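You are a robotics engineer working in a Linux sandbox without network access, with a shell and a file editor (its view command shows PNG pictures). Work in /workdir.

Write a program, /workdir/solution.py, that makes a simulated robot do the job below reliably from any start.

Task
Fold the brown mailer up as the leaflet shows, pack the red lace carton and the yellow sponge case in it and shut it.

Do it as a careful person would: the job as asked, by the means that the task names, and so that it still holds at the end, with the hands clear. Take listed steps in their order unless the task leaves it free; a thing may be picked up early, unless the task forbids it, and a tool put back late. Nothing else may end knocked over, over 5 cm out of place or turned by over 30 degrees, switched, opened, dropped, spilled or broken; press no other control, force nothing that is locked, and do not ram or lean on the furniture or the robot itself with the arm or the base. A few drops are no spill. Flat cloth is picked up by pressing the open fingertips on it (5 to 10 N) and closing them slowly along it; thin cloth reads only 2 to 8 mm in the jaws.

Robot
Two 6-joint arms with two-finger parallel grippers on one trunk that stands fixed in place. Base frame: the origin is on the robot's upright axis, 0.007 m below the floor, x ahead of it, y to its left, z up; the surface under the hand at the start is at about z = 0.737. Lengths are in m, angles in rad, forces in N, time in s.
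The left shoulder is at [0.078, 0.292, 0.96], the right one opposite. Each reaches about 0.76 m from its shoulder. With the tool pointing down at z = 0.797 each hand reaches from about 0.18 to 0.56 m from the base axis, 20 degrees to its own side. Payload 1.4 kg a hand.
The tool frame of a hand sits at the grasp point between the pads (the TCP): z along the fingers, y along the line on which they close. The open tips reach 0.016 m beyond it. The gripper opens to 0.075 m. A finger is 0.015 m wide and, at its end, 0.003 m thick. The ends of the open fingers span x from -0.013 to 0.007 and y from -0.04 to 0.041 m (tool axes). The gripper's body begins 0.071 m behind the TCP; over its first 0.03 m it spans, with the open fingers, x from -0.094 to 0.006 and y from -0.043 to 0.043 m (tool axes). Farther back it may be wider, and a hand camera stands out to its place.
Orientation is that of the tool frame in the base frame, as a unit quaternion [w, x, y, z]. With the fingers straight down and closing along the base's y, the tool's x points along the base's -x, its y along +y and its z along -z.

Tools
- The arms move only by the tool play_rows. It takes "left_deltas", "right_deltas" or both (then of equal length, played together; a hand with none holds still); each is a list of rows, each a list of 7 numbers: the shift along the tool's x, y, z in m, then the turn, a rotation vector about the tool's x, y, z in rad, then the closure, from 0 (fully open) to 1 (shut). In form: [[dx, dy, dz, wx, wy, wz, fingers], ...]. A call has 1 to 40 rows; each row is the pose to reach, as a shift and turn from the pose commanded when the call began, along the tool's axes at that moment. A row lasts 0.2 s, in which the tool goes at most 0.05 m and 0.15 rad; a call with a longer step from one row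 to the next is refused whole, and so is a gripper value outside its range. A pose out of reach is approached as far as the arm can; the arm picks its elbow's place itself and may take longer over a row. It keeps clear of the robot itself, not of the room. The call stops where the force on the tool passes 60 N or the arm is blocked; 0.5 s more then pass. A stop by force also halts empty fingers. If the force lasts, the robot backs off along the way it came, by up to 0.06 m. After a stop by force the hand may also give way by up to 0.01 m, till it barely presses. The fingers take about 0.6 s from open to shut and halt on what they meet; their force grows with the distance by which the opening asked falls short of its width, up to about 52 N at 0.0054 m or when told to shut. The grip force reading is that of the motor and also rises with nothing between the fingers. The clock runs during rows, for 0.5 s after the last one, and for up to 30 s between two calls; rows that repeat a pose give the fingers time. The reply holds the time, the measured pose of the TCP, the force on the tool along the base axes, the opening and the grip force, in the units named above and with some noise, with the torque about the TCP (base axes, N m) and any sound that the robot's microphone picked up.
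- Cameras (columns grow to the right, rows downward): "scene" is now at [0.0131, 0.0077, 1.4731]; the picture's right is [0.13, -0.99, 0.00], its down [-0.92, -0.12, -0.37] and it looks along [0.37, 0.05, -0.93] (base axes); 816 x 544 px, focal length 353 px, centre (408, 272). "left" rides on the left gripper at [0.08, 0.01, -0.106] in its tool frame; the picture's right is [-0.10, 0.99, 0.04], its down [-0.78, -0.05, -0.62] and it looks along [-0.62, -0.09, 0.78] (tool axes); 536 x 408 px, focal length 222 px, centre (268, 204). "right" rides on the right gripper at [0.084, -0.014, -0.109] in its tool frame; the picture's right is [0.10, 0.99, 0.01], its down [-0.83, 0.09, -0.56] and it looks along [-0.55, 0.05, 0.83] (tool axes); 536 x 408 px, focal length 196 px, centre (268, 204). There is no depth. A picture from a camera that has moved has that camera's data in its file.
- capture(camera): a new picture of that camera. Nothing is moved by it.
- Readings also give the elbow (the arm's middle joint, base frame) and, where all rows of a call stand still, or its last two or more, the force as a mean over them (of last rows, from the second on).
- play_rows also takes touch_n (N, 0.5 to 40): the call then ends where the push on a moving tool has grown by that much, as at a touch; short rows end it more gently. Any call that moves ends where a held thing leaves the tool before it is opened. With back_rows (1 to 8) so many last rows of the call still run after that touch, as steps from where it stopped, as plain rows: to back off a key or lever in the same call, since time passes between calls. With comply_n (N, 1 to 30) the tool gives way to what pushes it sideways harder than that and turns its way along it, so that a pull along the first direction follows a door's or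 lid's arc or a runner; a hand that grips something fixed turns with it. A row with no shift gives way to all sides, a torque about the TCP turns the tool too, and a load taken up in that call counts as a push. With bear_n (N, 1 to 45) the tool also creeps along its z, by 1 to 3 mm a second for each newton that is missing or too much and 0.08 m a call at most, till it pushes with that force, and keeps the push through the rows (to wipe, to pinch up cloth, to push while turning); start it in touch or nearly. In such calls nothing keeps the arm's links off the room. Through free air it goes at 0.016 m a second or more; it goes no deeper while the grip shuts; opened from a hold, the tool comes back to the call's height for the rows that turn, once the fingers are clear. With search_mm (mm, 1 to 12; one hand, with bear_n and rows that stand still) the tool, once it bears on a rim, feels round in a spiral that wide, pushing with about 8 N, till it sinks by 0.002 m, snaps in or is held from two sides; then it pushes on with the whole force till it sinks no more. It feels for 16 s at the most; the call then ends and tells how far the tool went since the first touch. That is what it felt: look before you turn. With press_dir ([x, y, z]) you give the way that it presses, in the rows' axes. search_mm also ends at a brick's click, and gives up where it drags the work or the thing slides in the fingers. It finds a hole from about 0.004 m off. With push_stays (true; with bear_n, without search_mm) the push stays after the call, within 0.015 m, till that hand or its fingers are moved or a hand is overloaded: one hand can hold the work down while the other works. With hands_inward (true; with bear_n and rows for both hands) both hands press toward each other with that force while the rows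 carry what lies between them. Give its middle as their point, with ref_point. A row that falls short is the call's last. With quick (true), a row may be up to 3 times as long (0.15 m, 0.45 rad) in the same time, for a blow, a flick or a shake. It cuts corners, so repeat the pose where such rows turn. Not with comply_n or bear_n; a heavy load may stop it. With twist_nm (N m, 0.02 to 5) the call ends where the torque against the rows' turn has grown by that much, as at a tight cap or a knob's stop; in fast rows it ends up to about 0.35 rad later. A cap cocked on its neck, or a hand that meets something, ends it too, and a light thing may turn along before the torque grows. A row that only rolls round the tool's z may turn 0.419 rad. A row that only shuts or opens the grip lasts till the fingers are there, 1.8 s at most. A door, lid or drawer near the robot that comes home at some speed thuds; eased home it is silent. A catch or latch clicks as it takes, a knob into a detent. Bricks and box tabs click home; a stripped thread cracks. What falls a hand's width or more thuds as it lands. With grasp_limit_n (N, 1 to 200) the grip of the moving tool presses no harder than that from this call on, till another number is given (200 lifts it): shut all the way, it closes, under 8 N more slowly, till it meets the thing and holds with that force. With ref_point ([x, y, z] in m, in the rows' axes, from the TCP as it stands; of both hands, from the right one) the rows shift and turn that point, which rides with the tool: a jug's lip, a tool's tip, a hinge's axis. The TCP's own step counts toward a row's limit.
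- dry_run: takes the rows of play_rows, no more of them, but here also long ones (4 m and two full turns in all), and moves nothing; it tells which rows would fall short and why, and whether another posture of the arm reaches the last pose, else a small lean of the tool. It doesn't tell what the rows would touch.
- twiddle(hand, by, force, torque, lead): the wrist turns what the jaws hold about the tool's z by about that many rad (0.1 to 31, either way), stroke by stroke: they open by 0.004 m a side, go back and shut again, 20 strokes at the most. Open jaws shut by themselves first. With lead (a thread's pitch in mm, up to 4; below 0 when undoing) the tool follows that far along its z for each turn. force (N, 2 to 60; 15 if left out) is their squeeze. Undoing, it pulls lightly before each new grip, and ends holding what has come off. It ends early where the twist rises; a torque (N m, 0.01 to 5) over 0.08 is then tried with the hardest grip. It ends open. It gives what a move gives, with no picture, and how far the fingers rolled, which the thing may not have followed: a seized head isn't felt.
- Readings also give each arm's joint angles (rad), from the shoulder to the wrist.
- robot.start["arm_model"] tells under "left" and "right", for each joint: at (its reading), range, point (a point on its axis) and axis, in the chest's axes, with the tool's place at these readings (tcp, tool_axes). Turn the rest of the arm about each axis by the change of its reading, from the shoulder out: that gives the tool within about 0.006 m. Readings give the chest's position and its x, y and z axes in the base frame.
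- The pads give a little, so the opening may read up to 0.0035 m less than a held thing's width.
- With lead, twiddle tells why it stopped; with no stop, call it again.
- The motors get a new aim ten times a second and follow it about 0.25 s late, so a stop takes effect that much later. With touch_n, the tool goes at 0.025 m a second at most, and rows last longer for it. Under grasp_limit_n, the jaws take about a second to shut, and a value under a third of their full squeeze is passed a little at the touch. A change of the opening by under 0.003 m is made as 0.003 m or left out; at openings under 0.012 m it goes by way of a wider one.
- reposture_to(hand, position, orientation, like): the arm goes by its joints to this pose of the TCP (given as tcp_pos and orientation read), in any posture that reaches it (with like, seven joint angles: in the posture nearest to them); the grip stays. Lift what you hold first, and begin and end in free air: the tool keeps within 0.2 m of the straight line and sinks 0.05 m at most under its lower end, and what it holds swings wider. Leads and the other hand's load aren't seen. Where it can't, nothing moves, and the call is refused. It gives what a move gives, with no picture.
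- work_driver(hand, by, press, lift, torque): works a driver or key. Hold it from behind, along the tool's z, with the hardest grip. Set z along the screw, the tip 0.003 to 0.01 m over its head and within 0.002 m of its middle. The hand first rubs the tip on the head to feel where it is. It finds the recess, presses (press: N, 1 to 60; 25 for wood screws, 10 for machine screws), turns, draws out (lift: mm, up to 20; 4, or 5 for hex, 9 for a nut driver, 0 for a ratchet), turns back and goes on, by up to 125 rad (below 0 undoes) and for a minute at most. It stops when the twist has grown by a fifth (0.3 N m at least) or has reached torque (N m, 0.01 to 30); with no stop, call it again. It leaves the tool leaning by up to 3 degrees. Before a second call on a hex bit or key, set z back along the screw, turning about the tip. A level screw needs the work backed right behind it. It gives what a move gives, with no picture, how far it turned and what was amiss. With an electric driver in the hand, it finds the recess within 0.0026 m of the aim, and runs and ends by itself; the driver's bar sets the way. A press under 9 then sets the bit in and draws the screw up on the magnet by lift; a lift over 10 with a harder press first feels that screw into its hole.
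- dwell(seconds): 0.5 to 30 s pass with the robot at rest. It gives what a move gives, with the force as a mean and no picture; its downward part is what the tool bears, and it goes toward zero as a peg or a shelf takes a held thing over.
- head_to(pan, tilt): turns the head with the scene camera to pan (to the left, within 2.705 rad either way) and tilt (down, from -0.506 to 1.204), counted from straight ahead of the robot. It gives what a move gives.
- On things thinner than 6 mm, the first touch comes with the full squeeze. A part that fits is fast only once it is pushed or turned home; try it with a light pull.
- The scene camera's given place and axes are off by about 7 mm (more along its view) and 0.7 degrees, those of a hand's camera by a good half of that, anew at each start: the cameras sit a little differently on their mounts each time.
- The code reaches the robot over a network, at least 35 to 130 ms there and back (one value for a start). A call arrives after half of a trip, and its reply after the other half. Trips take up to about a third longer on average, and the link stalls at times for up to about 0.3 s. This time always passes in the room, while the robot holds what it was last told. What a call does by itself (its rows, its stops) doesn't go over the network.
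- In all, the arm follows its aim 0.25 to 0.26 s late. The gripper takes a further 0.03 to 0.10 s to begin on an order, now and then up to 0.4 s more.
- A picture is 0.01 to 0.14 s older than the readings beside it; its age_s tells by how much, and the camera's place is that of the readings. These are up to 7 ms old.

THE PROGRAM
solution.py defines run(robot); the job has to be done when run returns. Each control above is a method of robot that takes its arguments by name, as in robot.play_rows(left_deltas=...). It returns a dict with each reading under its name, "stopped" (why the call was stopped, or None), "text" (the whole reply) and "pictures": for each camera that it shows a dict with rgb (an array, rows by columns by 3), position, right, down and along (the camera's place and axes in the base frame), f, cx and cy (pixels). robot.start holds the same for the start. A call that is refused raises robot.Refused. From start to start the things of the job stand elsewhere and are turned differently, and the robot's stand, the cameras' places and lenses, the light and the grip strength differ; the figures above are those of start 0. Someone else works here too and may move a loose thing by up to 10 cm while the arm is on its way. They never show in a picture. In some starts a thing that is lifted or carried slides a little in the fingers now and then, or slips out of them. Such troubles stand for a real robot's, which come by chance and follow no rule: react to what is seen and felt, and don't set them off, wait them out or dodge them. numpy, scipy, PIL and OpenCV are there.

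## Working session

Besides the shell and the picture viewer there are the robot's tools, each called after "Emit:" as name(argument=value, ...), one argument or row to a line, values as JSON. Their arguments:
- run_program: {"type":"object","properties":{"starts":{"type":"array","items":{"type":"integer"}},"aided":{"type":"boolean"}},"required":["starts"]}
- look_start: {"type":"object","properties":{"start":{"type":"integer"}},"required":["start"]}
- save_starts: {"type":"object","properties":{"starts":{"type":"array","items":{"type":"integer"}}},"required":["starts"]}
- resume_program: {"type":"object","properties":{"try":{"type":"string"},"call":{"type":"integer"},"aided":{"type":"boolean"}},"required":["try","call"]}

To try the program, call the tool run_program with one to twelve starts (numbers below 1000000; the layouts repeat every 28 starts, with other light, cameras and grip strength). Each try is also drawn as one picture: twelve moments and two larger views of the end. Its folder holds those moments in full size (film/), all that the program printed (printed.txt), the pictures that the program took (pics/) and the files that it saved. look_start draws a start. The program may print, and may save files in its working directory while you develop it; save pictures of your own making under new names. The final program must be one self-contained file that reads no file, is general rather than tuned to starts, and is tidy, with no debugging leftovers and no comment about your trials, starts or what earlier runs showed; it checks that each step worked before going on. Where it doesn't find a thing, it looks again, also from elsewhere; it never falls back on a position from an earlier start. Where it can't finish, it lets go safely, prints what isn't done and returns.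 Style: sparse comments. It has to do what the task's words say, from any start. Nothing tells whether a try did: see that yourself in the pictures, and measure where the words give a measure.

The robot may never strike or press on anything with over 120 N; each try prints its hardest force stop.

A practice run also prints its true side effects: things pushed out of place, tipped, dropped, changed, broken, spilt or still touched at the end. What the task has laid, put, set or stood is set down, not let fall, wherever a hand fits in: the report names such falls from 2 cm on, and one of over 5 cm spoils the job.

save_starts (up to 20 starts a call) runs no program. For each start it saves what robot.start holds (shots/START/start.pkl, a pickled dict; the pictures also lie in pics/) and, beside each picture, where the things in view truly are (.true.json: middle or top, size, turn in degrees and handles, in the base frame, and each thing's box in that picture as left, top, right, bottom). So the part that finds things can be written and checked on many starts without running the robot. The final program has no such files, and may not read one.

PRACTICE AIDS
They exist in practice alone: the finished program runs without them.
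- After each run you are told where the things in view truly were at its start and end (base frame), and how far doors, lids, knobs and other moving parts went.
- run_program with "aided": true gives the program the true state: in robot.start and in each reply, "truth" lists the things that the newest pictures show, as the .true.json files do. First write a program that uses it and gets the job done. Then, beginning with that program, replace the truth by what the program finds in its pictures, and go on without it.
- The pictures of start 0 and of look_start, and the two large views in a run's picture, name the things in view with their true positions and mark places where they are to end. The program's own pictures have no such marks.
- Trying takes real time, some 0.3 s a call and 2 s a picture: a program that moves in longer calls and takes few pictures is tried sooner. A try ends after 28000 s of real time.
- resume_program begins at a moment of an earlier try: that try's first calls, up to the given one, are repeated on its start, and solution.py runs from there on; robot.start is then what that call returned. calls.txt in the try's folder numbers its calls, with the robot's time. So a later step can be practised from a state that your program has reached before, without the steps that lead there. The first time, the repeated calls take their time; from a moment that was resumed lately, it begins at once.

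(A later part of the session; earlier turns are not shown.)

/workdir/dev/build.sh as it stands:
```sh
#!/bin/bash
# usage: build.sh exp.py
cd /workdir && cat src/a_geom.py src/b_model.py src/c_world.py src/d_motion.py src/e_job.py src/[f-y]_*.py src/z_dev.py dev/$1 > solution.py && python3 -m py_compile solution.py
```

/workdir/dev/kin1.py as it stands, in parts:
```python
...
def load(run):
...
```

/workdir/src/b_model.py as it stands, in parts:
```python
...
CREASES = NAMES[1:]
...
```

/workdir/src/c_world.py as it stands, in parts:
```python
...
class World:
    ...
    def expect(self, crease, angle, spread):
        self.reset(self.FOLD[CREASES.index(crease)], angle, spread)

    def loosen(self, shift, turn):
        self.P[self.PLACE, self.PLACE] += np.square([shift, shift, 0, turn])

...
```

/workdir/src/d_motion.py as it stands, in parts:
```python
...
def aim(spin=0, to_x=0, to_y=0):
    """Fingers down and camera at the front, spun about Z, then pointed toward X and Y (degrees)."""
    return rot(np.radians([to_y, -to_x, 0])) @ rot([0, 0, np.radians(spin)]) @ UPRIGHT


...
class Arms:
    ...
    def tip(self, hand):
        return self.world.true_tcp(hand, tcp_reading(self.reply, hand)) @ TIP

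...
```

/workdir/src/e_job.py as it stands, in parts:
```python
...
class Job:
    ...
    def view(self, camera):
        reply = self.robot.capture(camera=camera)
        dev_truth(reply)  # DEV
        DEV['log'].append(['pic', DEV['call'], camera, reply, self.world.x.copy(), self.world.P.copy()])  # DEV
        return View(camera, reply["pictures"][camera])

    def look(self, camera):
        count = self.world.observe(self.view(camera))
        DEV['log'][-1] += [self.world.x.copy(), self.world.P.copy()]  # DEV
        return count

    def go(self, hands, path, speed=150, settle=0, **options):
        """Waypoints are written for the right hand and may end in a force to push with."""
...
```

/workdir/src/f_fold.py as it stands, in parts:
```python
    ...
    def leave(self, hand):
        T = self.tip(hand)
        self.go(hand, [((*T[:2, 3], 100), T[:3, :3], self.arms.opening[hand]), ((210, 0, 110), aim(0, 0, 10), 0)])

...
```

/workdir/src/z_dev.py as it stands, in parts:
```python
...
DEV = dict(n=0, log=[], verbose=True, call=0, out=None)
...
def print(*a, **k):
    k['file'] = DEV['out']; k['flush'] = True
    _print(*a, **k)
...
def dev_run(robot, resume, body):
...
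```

```bash
cd /workdir; dev/log; ls runs/039_start13 runs/039_start13/film; cat runs/039_start13/calls.txt | tail -20; cat dev/fake.py dev/show.py dev/geo.py
```

```text
/workdir/runs/039_start13
#139 t318 | L [-104,34,38] e[6,18,26] F[-2,0,32] w2 BOX[0.388,0.014,0.734] -95.0 0 back=86 Lfe=84 Lbe=91 Rfe=94 Rbe=93 Router=90 Rtop=64 Rinner=17
#140 t320 | R [101,12,73] e[-2,4,2] F[0,1,-1] w36 BOX[0.387,0.014,0.734] -96.0 0 Rfe=89 Rbe=89 Router=87 Rtop=55 Rinner=11
#141 t323 | R [102,9,58] e[-13,15,14] F[0,0,7] w29 BOX[0.387,0.013,0.734] -96.0 0 Rtop=79 Rinner=16
#142 t325 | R [96,10,59] e[0,2,2] F[2,0,4] w29 Rfe=94 Router=90 Rinner=13
#143 t326 | R [94,12,49] e[-1,4,4] F[4,-3,8] w32 Rbe=90 Rtop=86 Rinner=28
#144 t327 | l [-104,35,41] e[6,20,29] F[-1,-2,12] w2 | R [95,16,38] e[-1,8,5] F[1,0,2] w28 Rfe=92 Rtop=89 Rinner=54 stopped in row 2 (right hand): the held thing left the tool; the commanded pose is now the measured one
#145 t328 | L [-103,33,36] e[7,17,24] F[-1,0,33] w2 | R [95,14,37] e[-1,6,3] F[1,2,2] w28 Rtop=91
#146 t330 | R [99,14,27] e[-1,6,4] F[2,-1,4] w20 BOX[0.386,0.012,0.734] -96.0 1 Rfe=90 Router=89 Rtop=92 Rinner=71
#147 t331 | R [100,14,26] e[-5,6,7] F[6,-5,14] w19 BOX[0.386,0.012,0.734] -96.0 0 Rtop=90 Rinner=74
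#148 t332 | R [100,14,26] e[-5,6,6] F[6,-4,13] w19 BOX[0.386,0.012,0.733] -96.0 0 Rtop=88 Rinner=75
#149 t335 | R [103,9,20] e[-15,27,18] F[5,-5,30] w18 BOX[0.387,0.012,0.734] -96.0 0 Router=90 Rtop=84 Rinner=80
#150 t336 | R [101,12,17] e[-16,29,15] F[0,0,16] w20 BOX[0.387,0.012,0.733] -96.0 0 Router=89
#151 t338 | R [104,14,19] e[-1,6,4] F[-1,2,4] w8 BOX[0.386,0.013,0.734] -96.0 0 Router=90 Rtop=70 Rinner=111
#152 t340 | l [-101,33,36] e[9,17,24] F[-2,-1,33] w2 | R [105,8,15] e[0,0,0] F[0,-1,1] w30 BOX[0.384,0.011,0.735] -97.0 1 Rinner=109
runs/039_start13:
calls.txt
film
film.png
log.pkl
log.txt
printed.txt
solution.py

runs/039_start13/film:
00_196s.png
01_207s.png
02_219s.png
03_232s.png
04_245s.png
05_260s.png
06_260s.png
07_277s.png
08_293s.png
09_308s.png
10_325s.png
11_340s.png
133 309.6 s play_rows
134 311.2 s play_rows
135 312.9 s play_rows
136 314.1 s play_rows
137 315.9 s play_rows
138 317.7 s play_rows
139 318.5 s play_rows
140 319.6 s play_rows
141 323.4 s play_rows
142 324.8 s play_rows
143 325.8 s play_rows
144 327.3 s play_rows
145 328.2 s play_rows
146 329.7 s play_rows
147 331.0 s play_rows
148 332.4 s play_rows
149 334.8 s play_rows
150 336.2 s play_rows
151 338.0 s play_rows
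152 339.9 s play_rows
# ideal robot: checks reach, body and hand-hand clearance of solution.py offline
import sys,os; sys.path.insert(0,'/workdir/dev'); os.makedirs('/tmp/fake',exist_ok=True); os.chdir('/tmp/fake')
import geo, solution as S, numpy as np, pickle, re
from scipy.spatial import cKDTree
class Fake:
    class Refused(Exception): pass
    def __init__(s):
        m=re.search(r"dev_run\(robot, \('(\w+)',(\d+)\)",open('/workdir/solution.py').read())
        L=pickle.load(open('/workdir/runs/%s/log.pkl'%m[1],'rb')); e=[e for e in L if e[0]=='play' and e[1]<=int(m[2])+m[1].startswith('006')][-1]
        s.T,s.w,s.start,s.t,s.n=dict(e[3]),dict(e[4]),None,0,int(m[2])
    def capture(s,camera): s.n+=1; return {}
    def play_rows(s,**k):
        s.n+=1; T0=dict(s.T); n=len(k.get('left_deltas') or k['right_deltas']); s.t+=.2*n+.7; worst={}
        for i in range(n):
            cl=[]
            for h in S.HANDS:
                if h+'_deltas' in k:
                    r=np.array(k[h+'_deltas'][i]); T=T0[h]@S.pose(1000*r[:3],S.rot(r[3:6])); d=S.between(s.T[h],T)
                    assert np.linalg.norm(d[:3])<50 and np.linalg.norm(d[3:])<.15,d
                    s.T[h]=T; s.w[h]=75*(1-r[6])
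                T=s.T[h]@S.TIP; P=geo.parts(s.w[h]); cl.append(S.apply(T,np.vstack(list(P.values()))[::5]))
                for name,v in P.items():
                    v=S.apply(T,v); v=v[(v[:,2]>785)&(v[:,2]<890)]
                    if len(v): worst[h+' '+name]=min(worst.get(h+' '+name,99),v[:,0].min()-175)
            worst['hands']=min(worst.get('hands',99),cKDTree(cl[0]).query(cl[1],distance_upper_bound=40)[0].min()-15)
        bad={k:round(v) for k,v in worst.items() if v<10}
        if bad: print('call',s.n,bad)
        r=dict(stopped=None,text='',time_s=s.t)
        for h in S.HANDS:
            x,y,z,w=S.Rotation.from_matrix(s.T[h][:3,:3]).as_quat()
            r.update({h+'_tcp_pos':s.T[h][:3,3]/1000,h+'_orientation':[w,x,y,z],h+'_width':max(s.w[h],2)/1000,h+'_contact_force':[0,0,0]})
        return r
S.Job.view=S.Job.look=lambda s,c,*a,**k: s.robot.capture(camera=c) or 100
f=Fake(); S.run(f); t=open('log.txt').read(); i=t.find('Traceback'); print('fake ok, %.0f s'%f.t if i<0 else t[max(0,i-330):])
#!/usr/bin/env python3
import sys,glob,os; sys.path.insert(0,'/workdir/dev')
from util import *
# show.py [run] [slice] [cols] [scale] [seen]
a=sys.argv[1:]+[None]*5
run=sorted(glob.glob('/workdir/runs/'+(a[0] if a[0] not in (None,'-') else '*')))[-1]
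fs=sorted(glob.glob(run+'/seen_*.jpg')) if a[4] else [f for f in sorted(glob.glob(run+'/pics/*.png')) if not os.path.basename(f).startswith('000')]
if a[1] and a[1]!='-': fs=eval('fs[%s]'%a[1]) if ':' in a[1] else [fs[int(i)] for i in a[1].split(',')]
ims=[]
for f in fs:
    im=cv2.imread(f)[...,::-1]
    im=im[20:428,140:676] if im.shape[1]>600 else im[::-1,::-1]
    k=float(a[3] or .75); im=cv2.resize(im,None,fx=k,fy=k,interpolation=cv2.INTER_AREA if k<1 else cv2.INTER_CUBIC)
    im=(255*(im/255.)**.8).astype(np.uint8)
    cv2.putText(im,os.path.basename(f)[:-4],(3,14),0,.5,(255,255,0),1); ims.append(im)
if ims: save('a.jpg',grid(ims,int(a[2] or 3)))
import sys,os; sys.path.insert(0,'/workdir'); sys.path.insert(0,'/workdir/dev')
from solution import *
from builtins import print
import util
from scipy.spatial import cKDTree
def xmin(d): return -np.interp(d,[0,52,60,66,87],[11,51,68,93,93])
def parts(w):
    P={}
    for s in (1,-1):
        P['f%+d'%s]=np.array([(x,s*(w/2+y),-d) for d in np.arange(0,82,3.) for x in np.linspace(4,xmin(d),int((4-xmin(d))/3)+1) for y in np.linspace(0,3+.27*d,2+int(d/15))])
    P['body']=np.array([(x,y,-d) for d in np.arange(81,118,6.) for x in np.linspace(6,-94,21) for y in np.linspace(-43,43,18)])
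    P['wrist']=np.array([(-44+33*cosd(a),33*sind(a),-d) for d in np.arange(117,215,8.) for a in range(0,360,15)])
    P['cam']=np.array([(84+x,y,-130+z) for x in (-14,-7,0,7,14) for y in np.linspace(-25,25,9) for z in (-14,-7,0,7,14)]+[(x,0,-135) for x in range(-10,80,4)])
    return P
def dist_panel(name,T,pts):
    q=apply(inv(T),pts); o=PANELS[name][3][:,:2]; a,b=o,np.roll(o,-1,0)
    t=np.clip(((q[:,None,:2]-a)*(b-a)).sum(2)/((b-a)**2).sum(1),0,1)
    d=np.linalg.norm(q[:,None,:2]-a-t[...,None]*(b-a),axis=2).min(1)*~in_polygon(PANELS[name][3],q)
    return np.hypot(d,q[:,2]-1.5)-1.5
BOX=planar(390,0,732,-90)
def check(folds,*hands,box=None,lim=10,tag=''):
    box=BOX if box is None else box
    poses=panel_poses(folds); clouds=[]; out=tag
    for h,p,R,w in hands:
        T=sided(h,pose(p,R)); P=parts(w); W={k:apply(T,v) for k,v in P.items()}; clouds.append(np.vstack(list(W.values())))
        q=joints_for(h,box@T@inv(TIP)); out+=' %s jm%.2f'%(h[0].upper(),joint_margin(q))
        cx,wx=apply(box@T,(84,0,-125))[0],apply(box@T,(-44,0,-182))[0]
        if cx<205: out+=' CAM%.0f'%cx
        if wx<210: out+=' WRIST%.0f'%wx
        for k,v in W.items():
            i=v[:,2].argmin()
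            if v[i,2]<lim and P[k][i,2]<-3: out+=' %s/table=%.0f'%(k,v[i,2])
            for n,Tp in zip(NAMES,poses):
                d=dist_panel(n,Tp,v); i=d.argmin()
                if d[i]<lim: out+=' %s/%s=%.0f@%.0f'%(k,dev_short({n:0})[:-2],d[i],-P[k][d<max(d[i],0)+.01,2].min())
    if len(clouds)>1: out+=' hands %.0f'%cKDTree(clouds[0]).query(clouds[1])[0].min()
    print(out)
def draw(folds,*hands,k=.8):
    poses=panel_poses(folds); ims=[]
    for ax,lo,hi in (((0,2),(-260,-10),(260,290)),((1,2),(-220,-10),(230,290)),((0,1),(-260,-170),(260,130))):
        im=np.full((int((hi[1]-lo[1])*k),int((hi[0]-lo[0])*k),3),255,np.uint8)
        px=lambda v:np.round(np.c_[(v[:,ax[0]]-lo[0])*k,(hi[1]-v[:,ax[1]])*k]).astype(np.int32)
        for (h,p,R,w),c in zip(hands,((120,120,255),(60,190,60))):
            for v in parts(w).values():
                for u in px(apply(sided(h,pose(p,R)),v)): cv2.circle(im,tuple(u),0,c,-1)
        for n,T in zip(NAMES,poses): cv2.polylines(im,[px(apply(T,PANELS[n][3]))],True,(170,60,0),1)
        ims.append(im)
    return np.hstack(ims)
def F(**k):
    f={}
    for a,v in k.items():
        n={'fe':'front ear','be':'back ear'}
        if a[0] in 'LRB':
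            for h in HANDS:
                if a[0] in (h[0].upper(),'B'):
                    if a[1:]=='side':
                        for m,x in zip(('outer','top','inner'),v): f[h+' '+m]=x
                    else: f[h+' '+n.get(a[1:],a[1:])]=v
        else: f[a]=v
    return f
def on(name,folds,p,R):
    T=panel_poses(folds)[NAMES.index(name)]@pose(p,R); return T[:3,3],T[:3,:3]
```

```bash
cd /workdir; sed -n '/^def body/,$p' runs/037_start13/solution.py; dev/log '037*'; dev/log '038*'
```

```text
def body(j):
    FRONT=planar(70,-66.5,0,-90)
    j.go('right',[((10,-20,80),aim(0,-15,5),0)])
    j.start_walls('left')
    H=j.raise_back('left',F(j,'back'),75,3)
    j.go('left',[H(55),H(40),H(40,opening=40),H(40,opening=40,above=55)],70)
    j.go('right',[((60,-35,60),aim(90,-10,0),0),((80,-130,70),aim(90,-20,0),0)])
    j.press('left',(25,28),aim(15,-10,13))
    j.crease('right',FRONT,aim(180,0,-20),154,(5,30))
    j.leave('right'); j.leave('left')
    j.turn_front_ears(147); j.leave('right'); j.view('scene')
    H=j.raise_back('left',F(j,'back'),85,3); j.view('scene')
    j.go('left',[H(85,panel_pose('right outer',{'right outer':-7}))],50)
    j.roll_side('right',lambda:(j.go('left',[H(85)],50),j.go('left',[(*H(85),(0,0,-12))],50)))
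    j.view('scene'); j.view('right')
def run(robot): dev_run(robot, ('026_start13',90), body)
/workdir/runs/037_start13
#91 t198 | R [10,-20,78] e[0,0,-2] F[1,0,-3] w0 BOX[0.386,0.013,0.733] -95.0 0 Lbe=87 Rbe=84
#92 t202 | R [60,-82,12] e[0,0,0] F[1,-1,2] w0 
#93 t203 | R [62,-83,0] e[-5,7,9] F[0,0,23] w0 
#94 t206 | L [-106,103,36] e[-1,1,0] F[-2,-7,1] w40 
#95 t207 | L [-106,102,35] e[-1,0,-1] F[1,0,0] w2 Lbe=90
#96 t214 | L [-107,19,147] e[-2,-1,-3] F[1,3,-4] w2 BOX[0.364,0.015,0.783] -95.0 48 front=48 Router=6
#97 t215 | l [-106,21,149] e[-1,1,-1] F[1,2,-2] w2 | R [60,-81,24] e[0,1,-1] F[3,-1,0] w0 BOX[0.364,0.015,0.789] -94.0 43 front=34 back=5 Router=-0
#98 t217 | L [-105,58,50] e[0,-2,0] F[0,-4,5] w2 BOX[0.384,0.011,0.735] -95.0 2 front=24 back=52
#99 t218 | R [60,-34,13] e[0,1,1] F[5,-3,2] w0 
#100 t220 | l [-107,55,47] e[-2,-4,-4] F[-1,-1,0] w2 | R [61,-35,0] e[-5,8,11] F[-1,-1,23] w0 BOX[0.383,0.012,0.733] -94.0 0 
#101 t223 | L [-106,61,96] e[-1,1,0] F[1,3,-1] w40 back=21 Lbe=87
#102 t225 | L [-106,88,48] e[-1,1,2] F[-1,-1,1] w40 
#103 t227 | L [-106,87,48] e[-1,0,2] F[-1,-3,0] w2 Lbe=90
#104 t232 | L [-106,46,49] e[-1,3,4] F[0,-3,7] w2 back=67
#105 t236 | L [-106,51,101] e[-1,0,-1] F[0,2,-2] w40 back=29 Lbe=87
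#106 t238 | R [81,-130,70] e[1,0,0] F[-3,4,-1] w0 
#107 t239 | L [-25,26,10] e[0,-2,-2] F[-2,-4,1] w0 
#108 t241 | L [-28,21,0] e[11,8,16] F[0,0,30] w0 
#109 t242 | R [69,-144,1] e[-1,-3,0] F[0,-1,3] w0 
#110 t243 | R [70,-129,1] e[0,-8,0] F[1,-5,2] w0 
#111 t245 | R [71,-113,28] e[1,-10,-4] F[-4,1,-7] w0 front=45
#112 t247 | R [71,-81,40] e[1,-13,-8] F[3,-8,0] w0 front=75
#113 t254 | R [72,-37,18] e[2,-13,-4] F[2,-13,14] w0 front=150 Lfe=-40 Rfe=-40
#114 t257 | R [71,-106,90] e[1,0,0] F[3,-2,0] w0 front=86 Lfe=-18 Rfe=-18
#115 t260 | R [213,0,110] e[3,0,0] F[3,-5,0] w0 
#116 t263 | L [-208,0,109] e[2,0,-1] F[1,7,-1] w0 
#117 t266 | L [-140,-65,39] e[-1,-2,1] F[0,-1,3] w60 | R [140,-62,40] e[1,2,2] F[-1,0,4] w60 BOX[0.387,0.011,0.739] -93.0 4 front=80 Lfe=-14
#118 t268 | L [-140,-65,38] e[-1,-2,0] F[-1,-2,0] w2 | R [141,-62,39] e[2,1,1] F[1,0,0] w2 BOX[0.384,0.01,0.74] -94.0 6 back=27 Lfe=10 Rfe=9
#119 t277 | L [-70,-52,38] e[5,-1,-1] F[4,2,-1] w2 BOX[0.384,0.011,0.74] -94.0 4 front=81 Lfe=147
#120 t279 | L [-107,-34,40] e[1,1,0] F[1,4,-1] w2 | r [140,-63,39] e[0,1,1] F[0,-1,0] w2 BOX[0.384,0.012,0.74] -94.0 5 Lfe=86
#121 t288 | l [-109,-35,40] e[-1,0,-1] F[0,-1,-2] w2 | R [75,-50,40] e[-1,1,1] F[4,-2,2] w2 BOX[0.384,0.015,0.739] -94.0 4 Rfe=145
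#122 t290 | R [107,-36,41] e[-1,-1,0] F[-3,5,-3] w2 BOX[0.383,0.014,0.739] -95.0 5 Rfe=85
#123 t293 | L [-109,-42,110] e[-1,-1,-1] F[-2,-3,-2] w40 | R [108,-40,110] e[0,1,-1] F[-3,5,-1] w40 BOX[0.383,0.014,0.733] -95.0 0 Lfe=84 Rfe=83
#124 t294 | R [210,-1,110] e[0,-1,0] F[-2,5,-1] w0 
  TRUE [0.383, 0.014, 0.733] -95.0 tilt 0 front=80 back=27 Lfe=84 Lbe=87 Louter=1 Rfe=83 Rbe=84
#126 t297 | L [-105,82,50] e[0,0,2] F[-1,-3,1] w40 
#127 t299 | L [-105,82,50] e[0,0,2] F[-1,0,0] w2 BOX[0.382,0.013,0.734] -95.0 0 Lbe=91
#128 t304 | L [-105,38,42] e[0,3,2] F[1,-1,5] w2 BOX[0.385,0.012,0.733] -96.0 0 back=83
  TRUE [0.385, 0.012, 0.733] -96.0 tilt 0 back=83 Lfe=84 Lbe=91 Rfe=83
#130 t305 | L [-111,37,42] e[-1,2,2] F[1,2,2] w2 BOX[0.388,0.014,0.745] -95.0 6 Lbe=90 Louter=6
#131 t308 | R [235,9,23] e[0,1,1] F[1,2,-1] w0 
#132 t308 | L [-106,37,43] e[-1,2,3] F[-1,0,-4] w2 BOX[0.388,0.013,0.735] -95.0 1 Louter=1 Router=9 Rtop=4 Rinner=4
#133 t310 | L [-106,36,39] e[5,19,22] F[-1,-5,14] w2 BOX[0.388,0.013,0.733] -95.0 0 Lbe=90
#134 t311 | R [213,8,70] e[5,0,-3] F[4,4,-1] w0 Router=23 Rtop=13 Rinner=12
#135 t313 | R [155,8,109] e[3,0,-3] F[1,-1,-4] w0 BOX[0.388,0.014,0.733] -95.0 0 Router=60 Rtop=11 Rinner=8
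#136 t314 | R [145,8,97] e[2,0,0] F[2,-2,1] w75 Rfe=88 Rbe=88 Router=82 Rtop=10
#137 t316 | R [111,8,85] e[3,0,-1] F[3,-1,1] w75 Rfe=92 Rbe=93 Router=91 Rtop=26 Rinner=13
#138 t318 | R [83,11,59] e[-1,3,3] F[4,-3,4] w60 Rfe=96 Rbe=97 Rtop=62 Rinner=18
#139 t320 | R [85,13,40] e[-1,5,4] F[1,-1,6] w51 Rbe=98 Rtop=68 Rinner=45
#140 t321 | R [91,14,29] e[-2,6,5] F[4,-2,5] w34 Rfe=92 Rbe=90 Rtop=63 Rinner=82
#141 t322 | l [-107,38,42] e[4,21,25] F[0,0,3] w2 | R [97,15,26] e[-2,7,5] F[1,-1,1] w21 BOX[0.389,0.014,0.734] -95.0 0 Rfe=89 Router=89 Rinner=101 stopped in row 1 (right hand): the held thing left the tool; the commanded pose is now the measured one
Traceback (most recent call last):
  File "solution.py", line 787, in dev_run
    body(job)
  File "solution.py", line 818, in body
    j.roll_side('right',lambda:(j.go('left',[H(85)],50),j.go('left',[(*H(85),(0,0,-12))],50)))
  File "solution.py", line 703, in roll_side
    self.go(hand, [over(a) for a in angles], 40)
  File "solution.py", line 563, in go
    self.arms.move(np.eye(4), paths, speed, settle, **options)
  File "solution.py", line 516, in move
    self.play({h: r[i:i + 40] for h, r in rows.items()}, options)
  File "solution.py", line 532, in play
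    raise Failed("a move fell short: " + str(self.reply["stopped"] or "out of reach"))
<run_path>.Failed: a move fell short: stopped in row 1 (right hand): the held thing left the tool; the commanded pose is now the measured one

/workdir/runs/038_start13
#141 t322 | R [101,14,24] e[-4,6,4] F[3,-2,4] w12 BOX[0.388,0.014,0.733] -95.0 0 back=84 Lfe=84 Lbe=91 Rfe=90 Rbe=90 Router=90 Rtop=65 Rinner=111
#142 t324 | R [102,14,24] e[-3,6,4] F[-1,1,4] w8 Rinner=114
#143 t325 | R [100,12,23] e[-5,4,3] F[1,-2,1] w30 Rtop=59 Rinner=104
#144 t332 | R [102,10,22] e[-3,2,2] F[-2,2,0] w9 Rtop=62 Rinner=118
#145 t336 | L [-198,-20,111] e[2,0,1] F[-1,-1,-1] w0 front=83
#146 t337 | R [106,11,22] e[-1,3,2] F[-2,0,2] w9 BOX[0.387,0.014,0.746] -95.0 7 
#147 t339 | L [-235,9,22] e[-1,1,0] F[-2,2,-2] w0 BOX[0.388,0.013,0.745] -95.0 6 Lbe=87
#148 t340 | R [103,10,21] e[-6,10,7] F[-2,3,8] w9 BOX[0.388,0.014,0.735] -95.0 1 Louter=9 Ltop=5 Linner=4
#149 t342 | L [-213,10,72] e[-4,2,-1] F[-3,5,-2] w0 BOX[0.388,0.014,0.734] -95.0 1 Louter=24 Ltop=13 Linner=12
#150 t344 | L [-155,9,111] e[-3,1,-1] F[-1,2,-1] w0 BOX[0.388,0.014,0.734] -95.0 0 Louter=62 Ltop=8 Linner=7
#151 t345 | L [-144,9,100] e[-1,1,2] F[-1,-1,3] w75 Lfe=89 Lbe=89 Louter=86
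#152 t347 | L [-111,9,86] e[-3,1,1] F[-3,-1,5] w75 BOX[0.388,0.013,0.734] -96.0 0 Lfe=91 Lbe=91 Louter=90 Ltop=30 Linner=13 Rtop=61 Rinner=119
#153 t349 | L [-85,11,58] e[-1,3,2] F[-4,-6,6] w60 BOX[0.388,0.013,0.733] -96.0 0 Ltop=67 Linner=18
#154 t350 | L [-87,14,40] e[-1,6,4] F[-3,-3,4] w52 Ltop=69 Linner=46
#155 t351 | L [-94,14,29] e[0,6,5] F[-3,-3,4] w32 Lfe=90 Linner=79
#156 t353 | L [-99,14,24] e[0,6,3] F[-2,1,6] w21 Lbe=89 Louter=89 Linner=97
#157 t353 | L [-104,14,24] e[1,6,4] F[-2,-2,-1] w11 Linner=108
#158 t355 | L [-104,13,23] e[1,5,3] F[-1,0,3] w9 BOX[0.388,0.013,0.733] -95.0 0 Louter=90 Linner=111
#159 t358 | L [-220,-20,129] e[0,0,-1] F[0,-2,-1] w30 | R [218,-19,129] e[-2,1,-1] F[-2,4,0] w30 BOX[0.374,0.015,0.733] -94.0 0 Lfe=84 Lbe=85 Louter=51 Ltop=34 Linner=58 Rfe=83 Rbe=83 Router=49 Rtop=32 Rinner=66
  TRUE [0.374, 0.015, 0.733] -94.0 tilt 0 Lfe=84 Lbe=85 Louter=51 Ltop=34 Linner=58 Rfe=83 Rbe=83 Router=49 Rtop=32 Rinner=66
  TRUE [0.374, 0.015, 0.733] -94.0 tilt 0 Lfe=84 Lbe=85 Louter=51 Ltop=34 Linner=58 Rfe=83 Rbe=83 Router=49 Rtop=32 Rinner=66
```

```bash
cd /workdir; cat > dev/x.py <<'E'
def body(j):
    R=aim(0,0,30)
    j.go('right',[((105,8,85),R,30)],60)
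    j.view('right')
    R=aim(0,0,10)
    j.go('right',[((105,0,80),R,0),((105,0,70),R,0)],60)
    for f in (5,15,30,45):
        j.go('right',[((105,0,64),R,0,(0,0,-f))],20,settle=3)
    j.go('right',[((105,0,90),R,0)],60)
    print(j.arms.reply['text'], j.arms.reply.keys())
    T=j.tip('left')
    j.go('left',[(T[:3,3],T[:3,:3],0)],40)
    j.go('left',[(T[:3,3],T[:3,:3],40)],40)
    j.leave('left')
    j.go('right',[((60,-10,60),aim(-60,30,0),0)],60)
    j.view('right'); j.view('scene')
def run(robot): dev_run(robot, ('039_start13',152), body)
E
dev/build.sh x.py; python3 dev/fake.py
```

```text
act_force'])
#161 t13 | L [-111,16,12] e[0,0,0] F[0,0,0] w2  
#162 t14 | L [-111,16,12] e[0,0,0] F[0,0,0] w40  
#163 t17 | L [-210,0,110] e[0,0,0] F[0,0,0] w2  
right [[ -0.44   0.9   -0.04 369.9 ]
 [  0.79   0.36  -0.5  -36.16]
 [ -0.43  -0.25  -0.87 808.37]
 [  0.     0.     0.     1.  ]] [0.741 1.05  0.975 1.562 1.941 1.928]
Traceback (most recent call last):
  File "/workdir/solution.py", line 797, in dev_run
    body(job)
  File "/workdir/solution.py", line 828, in body
    j.go('right',[((60,-10,60),aim(-60,30,0),0)],60)
  File "/workdir/solution.py", line 573, in go
    self.arms.move(np.eye(4), paths, speed, settle, **options)
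  File "/workdir/solution.py", line 515, in move
    rows = {h: [(self.world.command_for(h, T @ inv(TIP)), opening)
  File "/workdir/solution.py", line 333, in command_for
    raise Failed(f"a pose is out of the {hand} arm's range")
solution.Failed: a pose is out of the right arm's range
```

Emit:
resume_program(
  try="039_start13",
  call=152,
  aided=true,
)

```text
start 13: the program ran to its end; ended at 358 s after 11 calls; force stops 0; side effects: none; picture: runs/040_start13/film.png
truly, at the start (base frame, m): brown mailer middle [0.386, 0.013, 0.733], turned -95.0 degrees; red lace carton middle [0.41, 0.41, 0.741], turned 165.0 degrees; brown mailer inside top [0.39, 0.013, 0.735], turned -95.0 degrees; yellow sponge case middle [0.406, -0.316, 0.741], turned -24.0 degrees; brown mailer right front ear middle [0.278, -0.113, 0.733], turned to -0.0 degrees (shut 90.0, open 0.0); brown mailer left wall top middle [0.402, 0.187, 0.733], turned to 0.0 degrees (shut 90.0, open 0.0); brown mailer left outer wall middle [0.399, 0.152, 0.733], turned to 0.0 degrees (shut 90.0, open 0.0); brown mailer left front ear middle [0.302, 0.156, 0.733], turned to -0.0 degrees (shut 90.0, open 0.0); brown mailer right outer wall middle [0.374, -0.126, 0.733], turned to 0.0 degrees (shut 90.0, open 0.0); brown mailer left inner wall middle [0.405, 0.221, 0.733], turned to 0.0 degrees (shut 90.0, open 0.0); brown mailer right wall top middle [0.371, -0.161, 0.733], turned to 0.0 degrees (shut 90.0, open 0.0); brown mailer right inner wall middle [0.368, -0.195, 0.733], turned to 0.0 degrees (shut 90.0, open 0.0); brown mailer front wall middle [0.289, 0.022, 0.733], turned to 0.0 degrees (shut 90.0, open 0.0); brown mailer left back ear middle [0.495, 0.139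, 0.733], turned to 0.0 degrees (shut 90.0, open 0.0); brown mailer right back ear middle [0.471, -0.13, 0.733], turned to 0.0 degrees (shut 90.0, open 0.0); brown mailer back wall middle [0.484, 0.004, 0.733], turned to -0.0 degrees (shut 90.0, open 0.0)
truly, at the end (base frame, m): brown mailer middle [0.384, 0.008, 0.733], turned -96.0 degrees; red lace carton middle [0.41, 0.41, 0.741], turned 165.0 degrees; brown mailer inside top [0.388, 0.008, 0.735], turned -96.0 degrees; yellow sponge case middle [0.406, -0.316, 0.741], turned -24.0 degrees; brown mailer right wall top middle [0.373, -0.096, 0.798], turned to 69.6 degrees (shut 90.0, open 0.0); brown mailer right inner wall middle [0.373, -0.092, 0.768], turned to 108.5 degrees (shut 90.0, open 0.0); brown mailer right outer wall middle [0.372, -0.1, 0.765], turned to 89.8 degrees (shut 90.0, open 0.0); brown mailer right front ear middle [0.333, -0.092, 0.766], turned to 89.6 degrees (shut 90.0, open 0.0); brown mailer right lid wing middle [0.452, -0.121, 0.862], turned to -0.6 degrees (shut 90.0, open 0.0); brown mailer left inner wall middle [0.408, 0.216, 0.734], turned to 0.1 degrees (shut 90.0, open 0.0); brown mailer left wall top middle [0.404, 0.182, 0.734], turned to -0.1 degrees (shut 90.0, open 0.0); brown mailer left lid wing middle [0.479, 0.119, 0.862], turned to 0.0 degrees (shut 90.0, open 0.0); brown mailer lid middle [0.465, -0.001, 0.86], turned to -0.2 degrees (shut 90.0, open 0.0); brown mailer front wall middle [0.316, 0.016, 0.764], turned to 85.0 degrees (shut 90.0, open 0.0); brown mailer left front ear middle [0.357, 0.12, 0.766], turned to 84.0 degrees (shut 90.0, open 0.0); brown mailer left outer wall middle [0.4, 0.147, 0.733], turned to 0.4 degrees (shut 90.0, open 0.0)
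truly, parts that move: brown mailer right front ear turns from 90 (shut) to 0 (open) degrees: -0 at the start, -0 to 95.5 on the way, 89.6 at the end; brown mailer left wall top turns from 90 (shut) to 0 (open) degrees: 0 at the start, -0.1 to 0 on the way, -0.1 at the end; brown mailer left outer wall turns from 90 (shut) to 0 (open) degrees: 0 at the start, 0 to 0.7 on the way, 0.4 at the end; brown mailer left front ear turns from 90 (shut) to 0 (open) degrees: -0 at the start, -0 to 84.2 on the way, 84 at the end; brown mailer right outer wall turns from 90 (shut) to 0 (open) degrees: 0 at the start, 0 to 91 on the way, 89.8 at the end; brown mailer left inner wall turns from 90 (shut) to 0 (open) degrees: 0 at the start, 0 to 0.1 on the way, 0.1 at the end; brown mailer right wall top turns from 90 (shut) to 0 (open) degrees: 0 at the start, 0 to 92.4 on the way, 69.6 at the end; brown mailer right inner wall turns from 90 (shut) to 0 (open) degrees: 0 at the start, 0 to 110.6 on the way, 108.5 at the end
```

```bash
cd /workdir; dev/log; python3 dev/show.py - - 3 1
```

```text
/workdir/runs/040_start13
#153 t342 | R [105,7,83] e[0,-1,-2] F[-2,2,-2] w30 BOX[0.384,0.011,0.735] -97.0 1 back=85 Lfe=84 Lbe=91 Rfe=90 Router=90 Rtop=69 Rinner=109
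  TRUE [0.384, 0.011, 0.735] -97.0 tilt 1 back=85 Lfe=84 Lbe=91 Rfe=90 Router=90 Rtop=69 Rinner=109
#155 t343 | R [103,1,72] e[-2,1,2] F[2,-3,3] w0 BOX[0.385,0.01,0.734] -97.0 0 front=85
#156 t345 | R [105,0,66] e[-2,1,4] F[2,-3,7] w0 
#157 t347 | R [105,0,65] e[-4,3,7] F[-2,2,17] w0 Lbe=90
#158 t348 | R [107,-3,62] e[-6,5,11] F[0,2,27] w0 
#159 t350 | R [108,-4,58] e[-9,7,14] F[-2,2,34] w0 Rinner=108
#160 t352 | R [105,-2,87] e[0,-2,-3] F[0,1,-3] w0 BOX[0.385,0.009,0.735] -97.0 1 lid=-2
time_s: 351.7
left_tcp_pos: [0.4108, 0.1045, 0.7857]
left_orientation: [0.568, 0.053, 0.82, -0.041]
left_contact_force: [-1.6, 2.4, 32.7]
left_moment: [0.88, 5.29, 0.05]
left_width: 0.002
left_gripper_force: 54.2
left_joint angles: [0.693, 0.67, 0.0, 2.616, -1.299, 2.087, 0.223]
left_elbow: [0.2019, 0.1821, 1.167]
right_tcp_pos: [0.3727, -0.0951, 0.8373]
right_orientation: [0.072, 0.032, 0.997, -0.026]
right_contact_force: [0.6, 0.2, -2.9]
right_moment: [-0.01, -0.02, 0.01]
right_width: 0.0
right_gripper_force: 36.8
right_joint angles: [0.567, 0.548, 0.0, 1.686, 0.817, 1.695, 0.625]
right_elbow: [0.193, -0.2151, 1.1851]
right joints allow a turn about the tool's z of: [1.396, -2.793]
chest position: [-0.0002, 0.0, 0.9599]
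chest axes: [[1.0, 0.0, 0.0003], [0.0, 1.0, 0.0001], [-0.0003, -0.0001, 1.0]]
head pan, tilt: [0.084, 1.089] dict_keys(['stopped', 'text', 'time_s', 'left_tcp_pos', 'left_orientation', 'left_contact_force', 'left_moment', 'left_width', 'left_gripper_force', 'left_joint angles', 'left_elbow', 'right_tcp_pos', 'right_orientation', 'right_
#161 t353 | L [-99,35,41] e[1,2,4] F[-1,-2,15] w2 BOX[0.385,0.008,0.734] -96.0 0 
#162 t355 | L [-100,36,42] e[1,3,6] F[0,-1,1] w40 BOX[0.384,0.008,0.733] -96.0 0 back=84 lid=-0 Lbe=87
#163 t358 | L [-210,0,108] e[0,0,-2] F[-1,-5,1] w0 
right [[ -0.4   0.9  -0.  369.9]
 [  0.8   0.4  -0.5 -36.2]
 [ -0.4  -0.2  -0.9 808.4]
 [  0.    0.    0.    1. ]] [0.7 1.  1.  1.6 1.9 1.9]
Traceback (most recent call last):
  File "solution.py", line 797, in dev_run
    body(job)
  File "solution.py", line 828, in body
    j.go('right',[((60,-10,60),aim(-60,30,0),0)],60)
  File "solution.py", line 573, in go
    self.arms.move(np.eye(4), paths, speed, settle, **options)
  File "solution.py", line 515, in move
    rows = {h: [(self.world.command_for(h, T @ inv(TIP)), opening)
  File "solution.py", line 333, in command_for
    raise Failed(f"a pose is out of the {hand} arm's range")
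<run_path>.Failed: a pose is out of the right arm's range
```

View /workdir/pics/a.jpg

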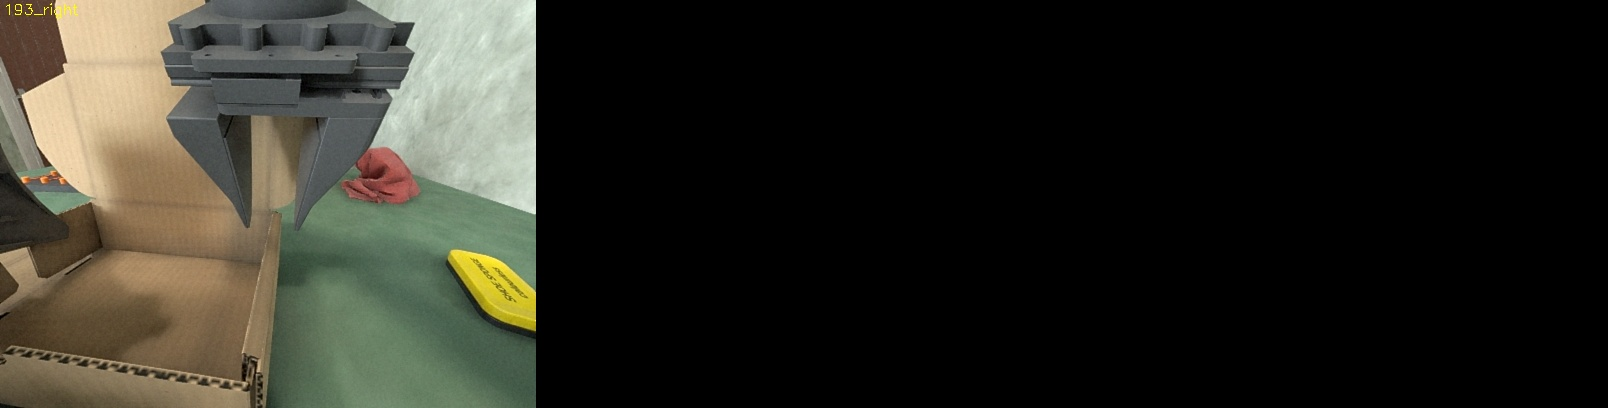

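```bash
cd /workdir; python3 - <<'E'
import pickle
L=pickle.load(open('runs/040_start13/log.pkl','rb'))
ks=set()
for e in L:
    if e[0]=='play':
        k=set(e[2].keys())
        if k-ks: print(e[1],k-ks)
        ks|=k
e=[e for e in L if e[0]=='play'][-1]
for t in e[2]['truth']: print(t)
E
cat runs/040_start13/printed.txt | head; ls runs/040_start13/film
```

```text
1 {'chest axes', 'right_width', 'right_joint angles', 'left_joint angles', 'chest position', 'right_contact_force', 'left_width', 'left_gripper_force', 'right_gripper_force', 'right_elbow', "left joints allow a turn about the tool's z of", 'right_orientation', 'left_moment', 'head pan, tilt', 'stopped', 'truth', 'text', 'right_tcp_pos', 'left_tcp_pos', 'left_orientation', 'time_s', 'right_moment', 'left_contact_force', 'left_elbow', "right joints allow a turn about the tool's z of"}
3 {'left_mean force', 'right_mean force'}
144 {'stopped in row 2 (right hand)'}
{'name': 'brown mailer', 'centre': [0.384, 0.008, 0.733], 'size': [0.216, 0.133, 0.003], 'yaw': -96.0, 'tilt': 0, 'foot_top_z': [0.732, 0.735]}
{'name': 'brown mailer inside', 'top': [0.388, 0.008, 0.735], 'size': [0.172, 0.106], 'yaw': -96.0}
{'name': 'yellow sponge case', 'centre': [0.406, -0.316, 0.741], 'size': [0.096, 0.048, 0.018], 'yaw': -24.0, 'tilt': 0, 'foot_top_z': [0.732, 0.75]}
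{'name': 'brown mailer right wall top', 'centre': [0.373, -0.096, 0.798], 'moves': 'turns', 'axis': [-0.99, 0.11, 0.0], 'pivot': [0.372, -0.1, 0.796], 'now': 69.6, 'shut_open': [90.0, 0.0]}
{'name': 'brown mailer right inner wall', 'centre': [0.373, -0.092, 0.768], 'handles': [[0.373, -0.091, 0.744]], 'moves': 'turns', 'axis': [-0.99, 0.11, 0.0], 'pivot': [0.373, -0.093, 0.799], 'now': 108.5, 'shut_open': [90.0, 0.0]}
{'name': 'brown mailer right outer wall', 'centre': [0.372, -0.1, 0.765], 'moves': 'turns', 'axis': [-0.99, 0.11, 0.0], 'pivot': [0.372, -0.099, 0.733], 'now': 89.8, 'shut_open': [90.0, 0.0]}
{'name': 'brown mailer right front ear', 'centre': [0.333, -0.092, 0.766], 'handles': [[0.358, -0.095, 0.764]], 'moves': 'turns', 'axis': [-0.09, 0.01, 1.0], 'pivot': [0.304, -0.088, 0.765], 'now': 89.6, 'shut_open': [90.0, 0.0]}
{'name': 'brown mailer right lid wing', 'centre': [0.452, -0.121, 0.862], 'handles': [[0.451, -0.143, 0.876]], 'moves': 'turns', 'axis': [-0.12, 0.01, -0.99], 'pivot': [0.454, -0.097, 0.859], 'now': -0.6, 'shut_open': [90.0, 0.0]}
{'name': 'brown mailer left inner wall', 'centre': [0.408, 0.216, 0.734], 'handles': [[0.411, 0.239, 0.734]], 'moves': 'turns', 'axis': [0.99, -0.11, 0.0], 'pivot': [0.405, 0.185, 0.734], 'now': 0.1, 'shut_open': [90.0, 0.0]}
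{'name': 'brown mailer left wall top', 'centre': [0.404, 0.182, 0.734], 'moves': 'turns', 'axis': [0.99, -0.11, 0.0], 'pivot': [0.404, 0.178, 0.734], 'now': -0.1, 'shut_open': [90.0, 0.0]}
{'name': 'brown mailer left lid wing', 'centre': [0.479, 0.119, 0.862], 'handles': [[0.483, 0.141, 0.876]], 'moves': 'turns', 'axis': [0.12, -0.01, 0.99], 'pivot': [0.476, 0.095, 0.859], 'now': 0.0, 'shut_open': [90.0, 0.0]}
{'name': 'brown mailer lid', 'centre': [0.465, -0.001, 0.86], 'moves': 'turns', 'axis': [-0.11, -0.99, 0.0], 'pivot': [0.458, 0.0, 0.796], 'now': -0.2, 'shut_open': [90.0, 0.0]}
{'name': 'brown mailer front wall', 'centre': [0.316, 0.016, 0.764], 'moves': 'turns', 'axis': [0.11, 0.99, 0.0], 'pivot': [0.318, 0.016, 0.733], 'now': 85.0, 'shut_open': [90.0, 0.0]}
{'name': 'brown mailer left front ear', 'centre': [0.357, 0.12, 0.766], 'handles': [[0.382, 0.12, 0.764]], 'moves': 'turns', 'axis': [0.09, -0.01, -1.0], 'pivot': [0.327, 0.12, 0.765], 'now': 84.0, 'shut_open': [90.0, 0.0]}
{'name': 'brown mailer left outer wall', 'centre': [0.4, 0.147, 0.733], 'moves': 'turns', 'axis': [0.99, -0.11, 0.0], 'pivot': [0.397, 0.116, 0.733], 'now': 0.4, 'shut_open': [90.0, 0.0]}
{'name': 'brown mailer back wall', 'centre': [0.454, 0.0, 0.765], 'moves': 'turns', 'axis': [-0.11, -0.99, 0.0], 'pivot': [0.45, 0.001, 0.733], 'now': 83.5, 'shut_open': [90.0, 0.0]}
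00_316s.png
01_316s.png
02_335s.png
03_335s.png
04_335s.png
05_335s.png
06_353s.png
07_353s.png
08_353s.png
09_353s.png
10_358s.png
11_358s.png
```

```bash
cd /workdir; cat >> src/z_dev.py <<'E'
def dev_sync(j):
    """believe the true folds, then look"""
    j.view('scene'); f = dict(DEV['f'])
    for k in CREASES: j.world.expect(k, f.get(k, 0), 0.5)
    j.world.loosen(4, 1.5); j.look('scene')
E
cat > dev/x.py <<'E'
def body(j):
    DEV['f']={'left back ear':87,'right back ear':90}
    print(j.world.x[j.world.PLACE])
    j.leave('right'); dev_sync(j); j.look('left'); j.look('right')
    R=aim(90,0,0)
    j.go('right',[((104,0,100),R,0),((104,0,72),R,0)],100)
    for f in (5,15,30,45):
        j.go('right',[((104,0,66),R,0,(0,0,-f))],20,settle=3)
    j.view('left')
    j.go('right',[((104,0,90),R,0)],60)
def run(robot): dev_run(robot, ('040_start13',163), body)
E
dev/build.sh x.py; python3 dev/fake.py
```

```text
fake ok, 14 s
```

Emit:
resume_program(
  try="040_start13",
  call=163,
  aided=true,
)

```text
start 13: the program ran to its end; ended at 372 s after 12 calls; force stops 0; side effects: none; picture: runs/041_start13/film.png
truly, at the start (base frame, m): brown mailer middle [0.386, 0.013, 0.733], turned -95.0 degrees; red lace carton middle [0.41, 0.41, 0.741], turned 165.0 degrees; brown mailer inside top [0.39, 0.013, 0.735], turned -95.0 degrees; yellow sponge case middle [0.406, -0.316, 0.741], turned -24.0 degrees; brown mailer right front ear middle [0.278, -0.113, 0.733], turned to -0.0 degrees (shut 90.0, open 0.0); brown mailer left wall top middle [0.402, 0.187, 0.733], turned to 0.0 degrees (shut 90.0, open 0.0); brown mailer left outer wall middle [0.399, 0.152, 0.733], turned to 0.0 degrees (shut 90.0, open 0.0); brown mailer left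 front ear middle [0.302, 0.156, 0.733], turned to -0.0 degrees (shut 90.0, open 0.0); brown mailer right outer wall middle [0.374, -0.126, 0.733], turned to 0.0 degrees (shut 90.0, open 0.0); brown mailer left inner wall middle [0.405, 0.221, 0.733], turned to 0.0 degrees (shut 90.0, open 0.0); brown mailer right wall top middle [0.371, -0.161, 0.733], turned to 0.0 degrees (shut 90.0, open 0.0); brown mailer right inner wall middle [0.368, -0.195, 0.733], turned to 0.0 degrees (shut 90.0, open 0.0); brown mailer front wall middle [0.289, 0.022, 0.733], turned to 0.0 degrees (shut 90.0, open 0.0); brown mailer left back ear middle [0.495, 0.139, 0.733], turned to 0.0 degrees (shut 90.0, open 0.0); brown mailer right back ear middle [0.471, -0.13, 0.733], turned to 0.0 degrees (shut 90.0, open 0.0); brown mailer back wall middle [0.484, 0.004, 0.733], turned to -0.0 degrees (shut 90.0, open 0.0)
truly, at the end (base frame, m): brown mailer middle [0.384, 0.008, 0.733], turned -96.0 degrees; red lace carton middle [0.41, 0.41, 0.741], turned 165.0 degrees; brown mailer inside top [0.388, 0.008, 0.735], turned -96.0 degrees; yellow sponge case middle [0.406, -0.316, 0.741], turned -24.0 degrees; brown mailer right wall top middle [0.372, -0.096, 0.798], turned to 69.8 degrees (shut 90.0, open 0.0); brown mailer right inner wall middle [0.373, -0.092, 0.768], turned to 108.1 degrees (shut 90.0, open 0.0); brown mailer right outer wall middle [0.372, -0.1, 0.765], turned to 89.8 degrees (shut 90.0, open 0.0); brown mailer right back ear middle [0.412, -0.101, 0.767], turned to 89.6 degrees (shut 90.0, open 0.0); brown mailer right lid wing middle [0.452, -0.121, 0.862], turned to -0.6 degrees (shut 90.0, open 0.0); brown mailer left inner wall middle [0.408, 0.216, 0.734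], turned to 0.1 degrees (shut 90.0, open 0.0); brown mailer left lid wing middle [0.479, 0.119, 0.862], turned to 0.0 degrees (shut 90.0, open 0.0); brown mailer left wall top middle [0.404, 0.182, 0.734], turned to -0.1 degrees (shut 90.0, open 0.0); brown mailer lid middle [0.465, -0.001, 0.86], turned to -0.2 degrees (shut 90.0, open 0.0); brown mailer left front ear middle [0.357, 0.12, 0.766], turned to 84.0 degrees (shut 90.0, open 0.0); brown mailer left outer wall middle [0.4, 0.147, 0.733], turned to 0.4 degrees (shut 90.0, open 0.0); brown mailer front wall middle [0.316, 0.016, 0.764], turned to 85.0 degrees (shut 90.0, open 0.0)
truly, parts that move: brown mailer right front ear turns from 90 (shut) to 0 (open) degrees: -0 at the start, -0 to 89.6 on the way, 89.6 at the end; brown mailer left wall top turns from 90 (shut) to 0 (open) degrees: 0 at the start, -0.1 to 0 on the way, -0.1 at the end; brown mailer left outer wall turns from 90 (shut) to 0 (open) degrees: 0 at the start, 0 to 0.5 on the way, 0.4 at the end; brown mailer left front ear turns from 90 (shut) to 0 (open) degrees: -0 at the start, -0 to 84 on the way, 84 at the end; brown mailer right outer wall turns from 90 (shut) to 0 (open) degrees: 0 at the start, 0 to 89.9 on the way, 89.8 at the end; brown mailer left inner wall turns from 90 (shut) to 0 (open) degrees: 0 at the start, 0 to 0.1 on the way, 0.1 at the end; brown mailer right wall top turns from 90 (shut) to 0 (open) degrees: 0 at the start, 0 to 70.3 on the way, 69.8 at the end; brown mailer right inner wall turns from 90 (shut) to 0 (open) degrees: 0 at the start, 0 to 109.2 on the way, 108.1 at the end
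```

```bash
cd /workdir; dev/log; python3 dev/show.py - 2: 3 1
```

```text
/workdir/runs/041_start13
[384.1  14.8 734.5 -94.7]
#164 t360 | R [210,-2,108] e[0,-2,-2] F[-2,5,-1] w0 BOX[0.384,0.008,0.733] -96.0 0 back=84 Lfe=84 Rfe=90 Router=90 Rtop=70 Rinner=108
  TRUE [0.384, 0.008, 0.733] -96.0 tilt 0 Lfe=84 Lbe=87 Rfe=90 Router=90 Rtop=70 Rinner=108
  TRUE [0.384, 0.008, 0.733] -96.0 tilt 0 Lfe=84 Lbe=87 Rfe=90 Router=90 Rtop=70 Rinner=108
  seen 1 scene 247 of 341 [382.3   9.9 734.4 -96. ] back=84 Lfe=84 Lbe=87 Rfe=90 Rbe=90 Router=90 Rtop=70 Rinner=108
  TRUE [0.384, 0.008, 0.733] -96.0 tilt 0 Lfe=84 Lbe=87 Rfe=90 Rbe=90 Router=90 Rtop=70 Rinner=108
  seen 2 left 143 of 215 [382.   10.1 734.6 -96.1] back=83 Lfe=84 Lbe=87 Rfe=90 Rbe=90 Router=90 Rtop=70 Rinner=109
  TRUE [0.384, 0.008, 0.733] -96.0 tilt 0 Lfe=84 Lbe=87 Rfe=90 Rbe=90 Router=90 Rtop=70 Rinner=108
  seen 3 right 90 of 138 [382.1  10.  734.6 -96. ] back=83 Lfe=84 Lbe=87 Rfe=90 Rbe=90 Router=90 Rtop=70 Rinner=109
#169 t364 | R [104,-2,72] e[0,-2,0] F[3,-4,1] w0 front=85
#170 t366 | R [104,-1,66] e[1,0,2] F[3,-3,4] w0 
#171 t367 | R [103,-2,65] e[3,1,6] F[0,1,13] w0 
#172 t369 | R [103,-3,64] e[6,4,13] F[1,0,22] w0 
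#173 t371 | R [106,-6,59] e[12,4,16] F[-1,2,30] w0 
  TRUE [0.384, 0.008, 0.733] -96.0 tilt 0 front=85 back=84 Rfe=90 Rbe=90 Router=90 Rtop=70 Rinner=108
#175 t372 | R [104,-1,87] e[0,-1,-3] F[-1,1,-1] w0 
```

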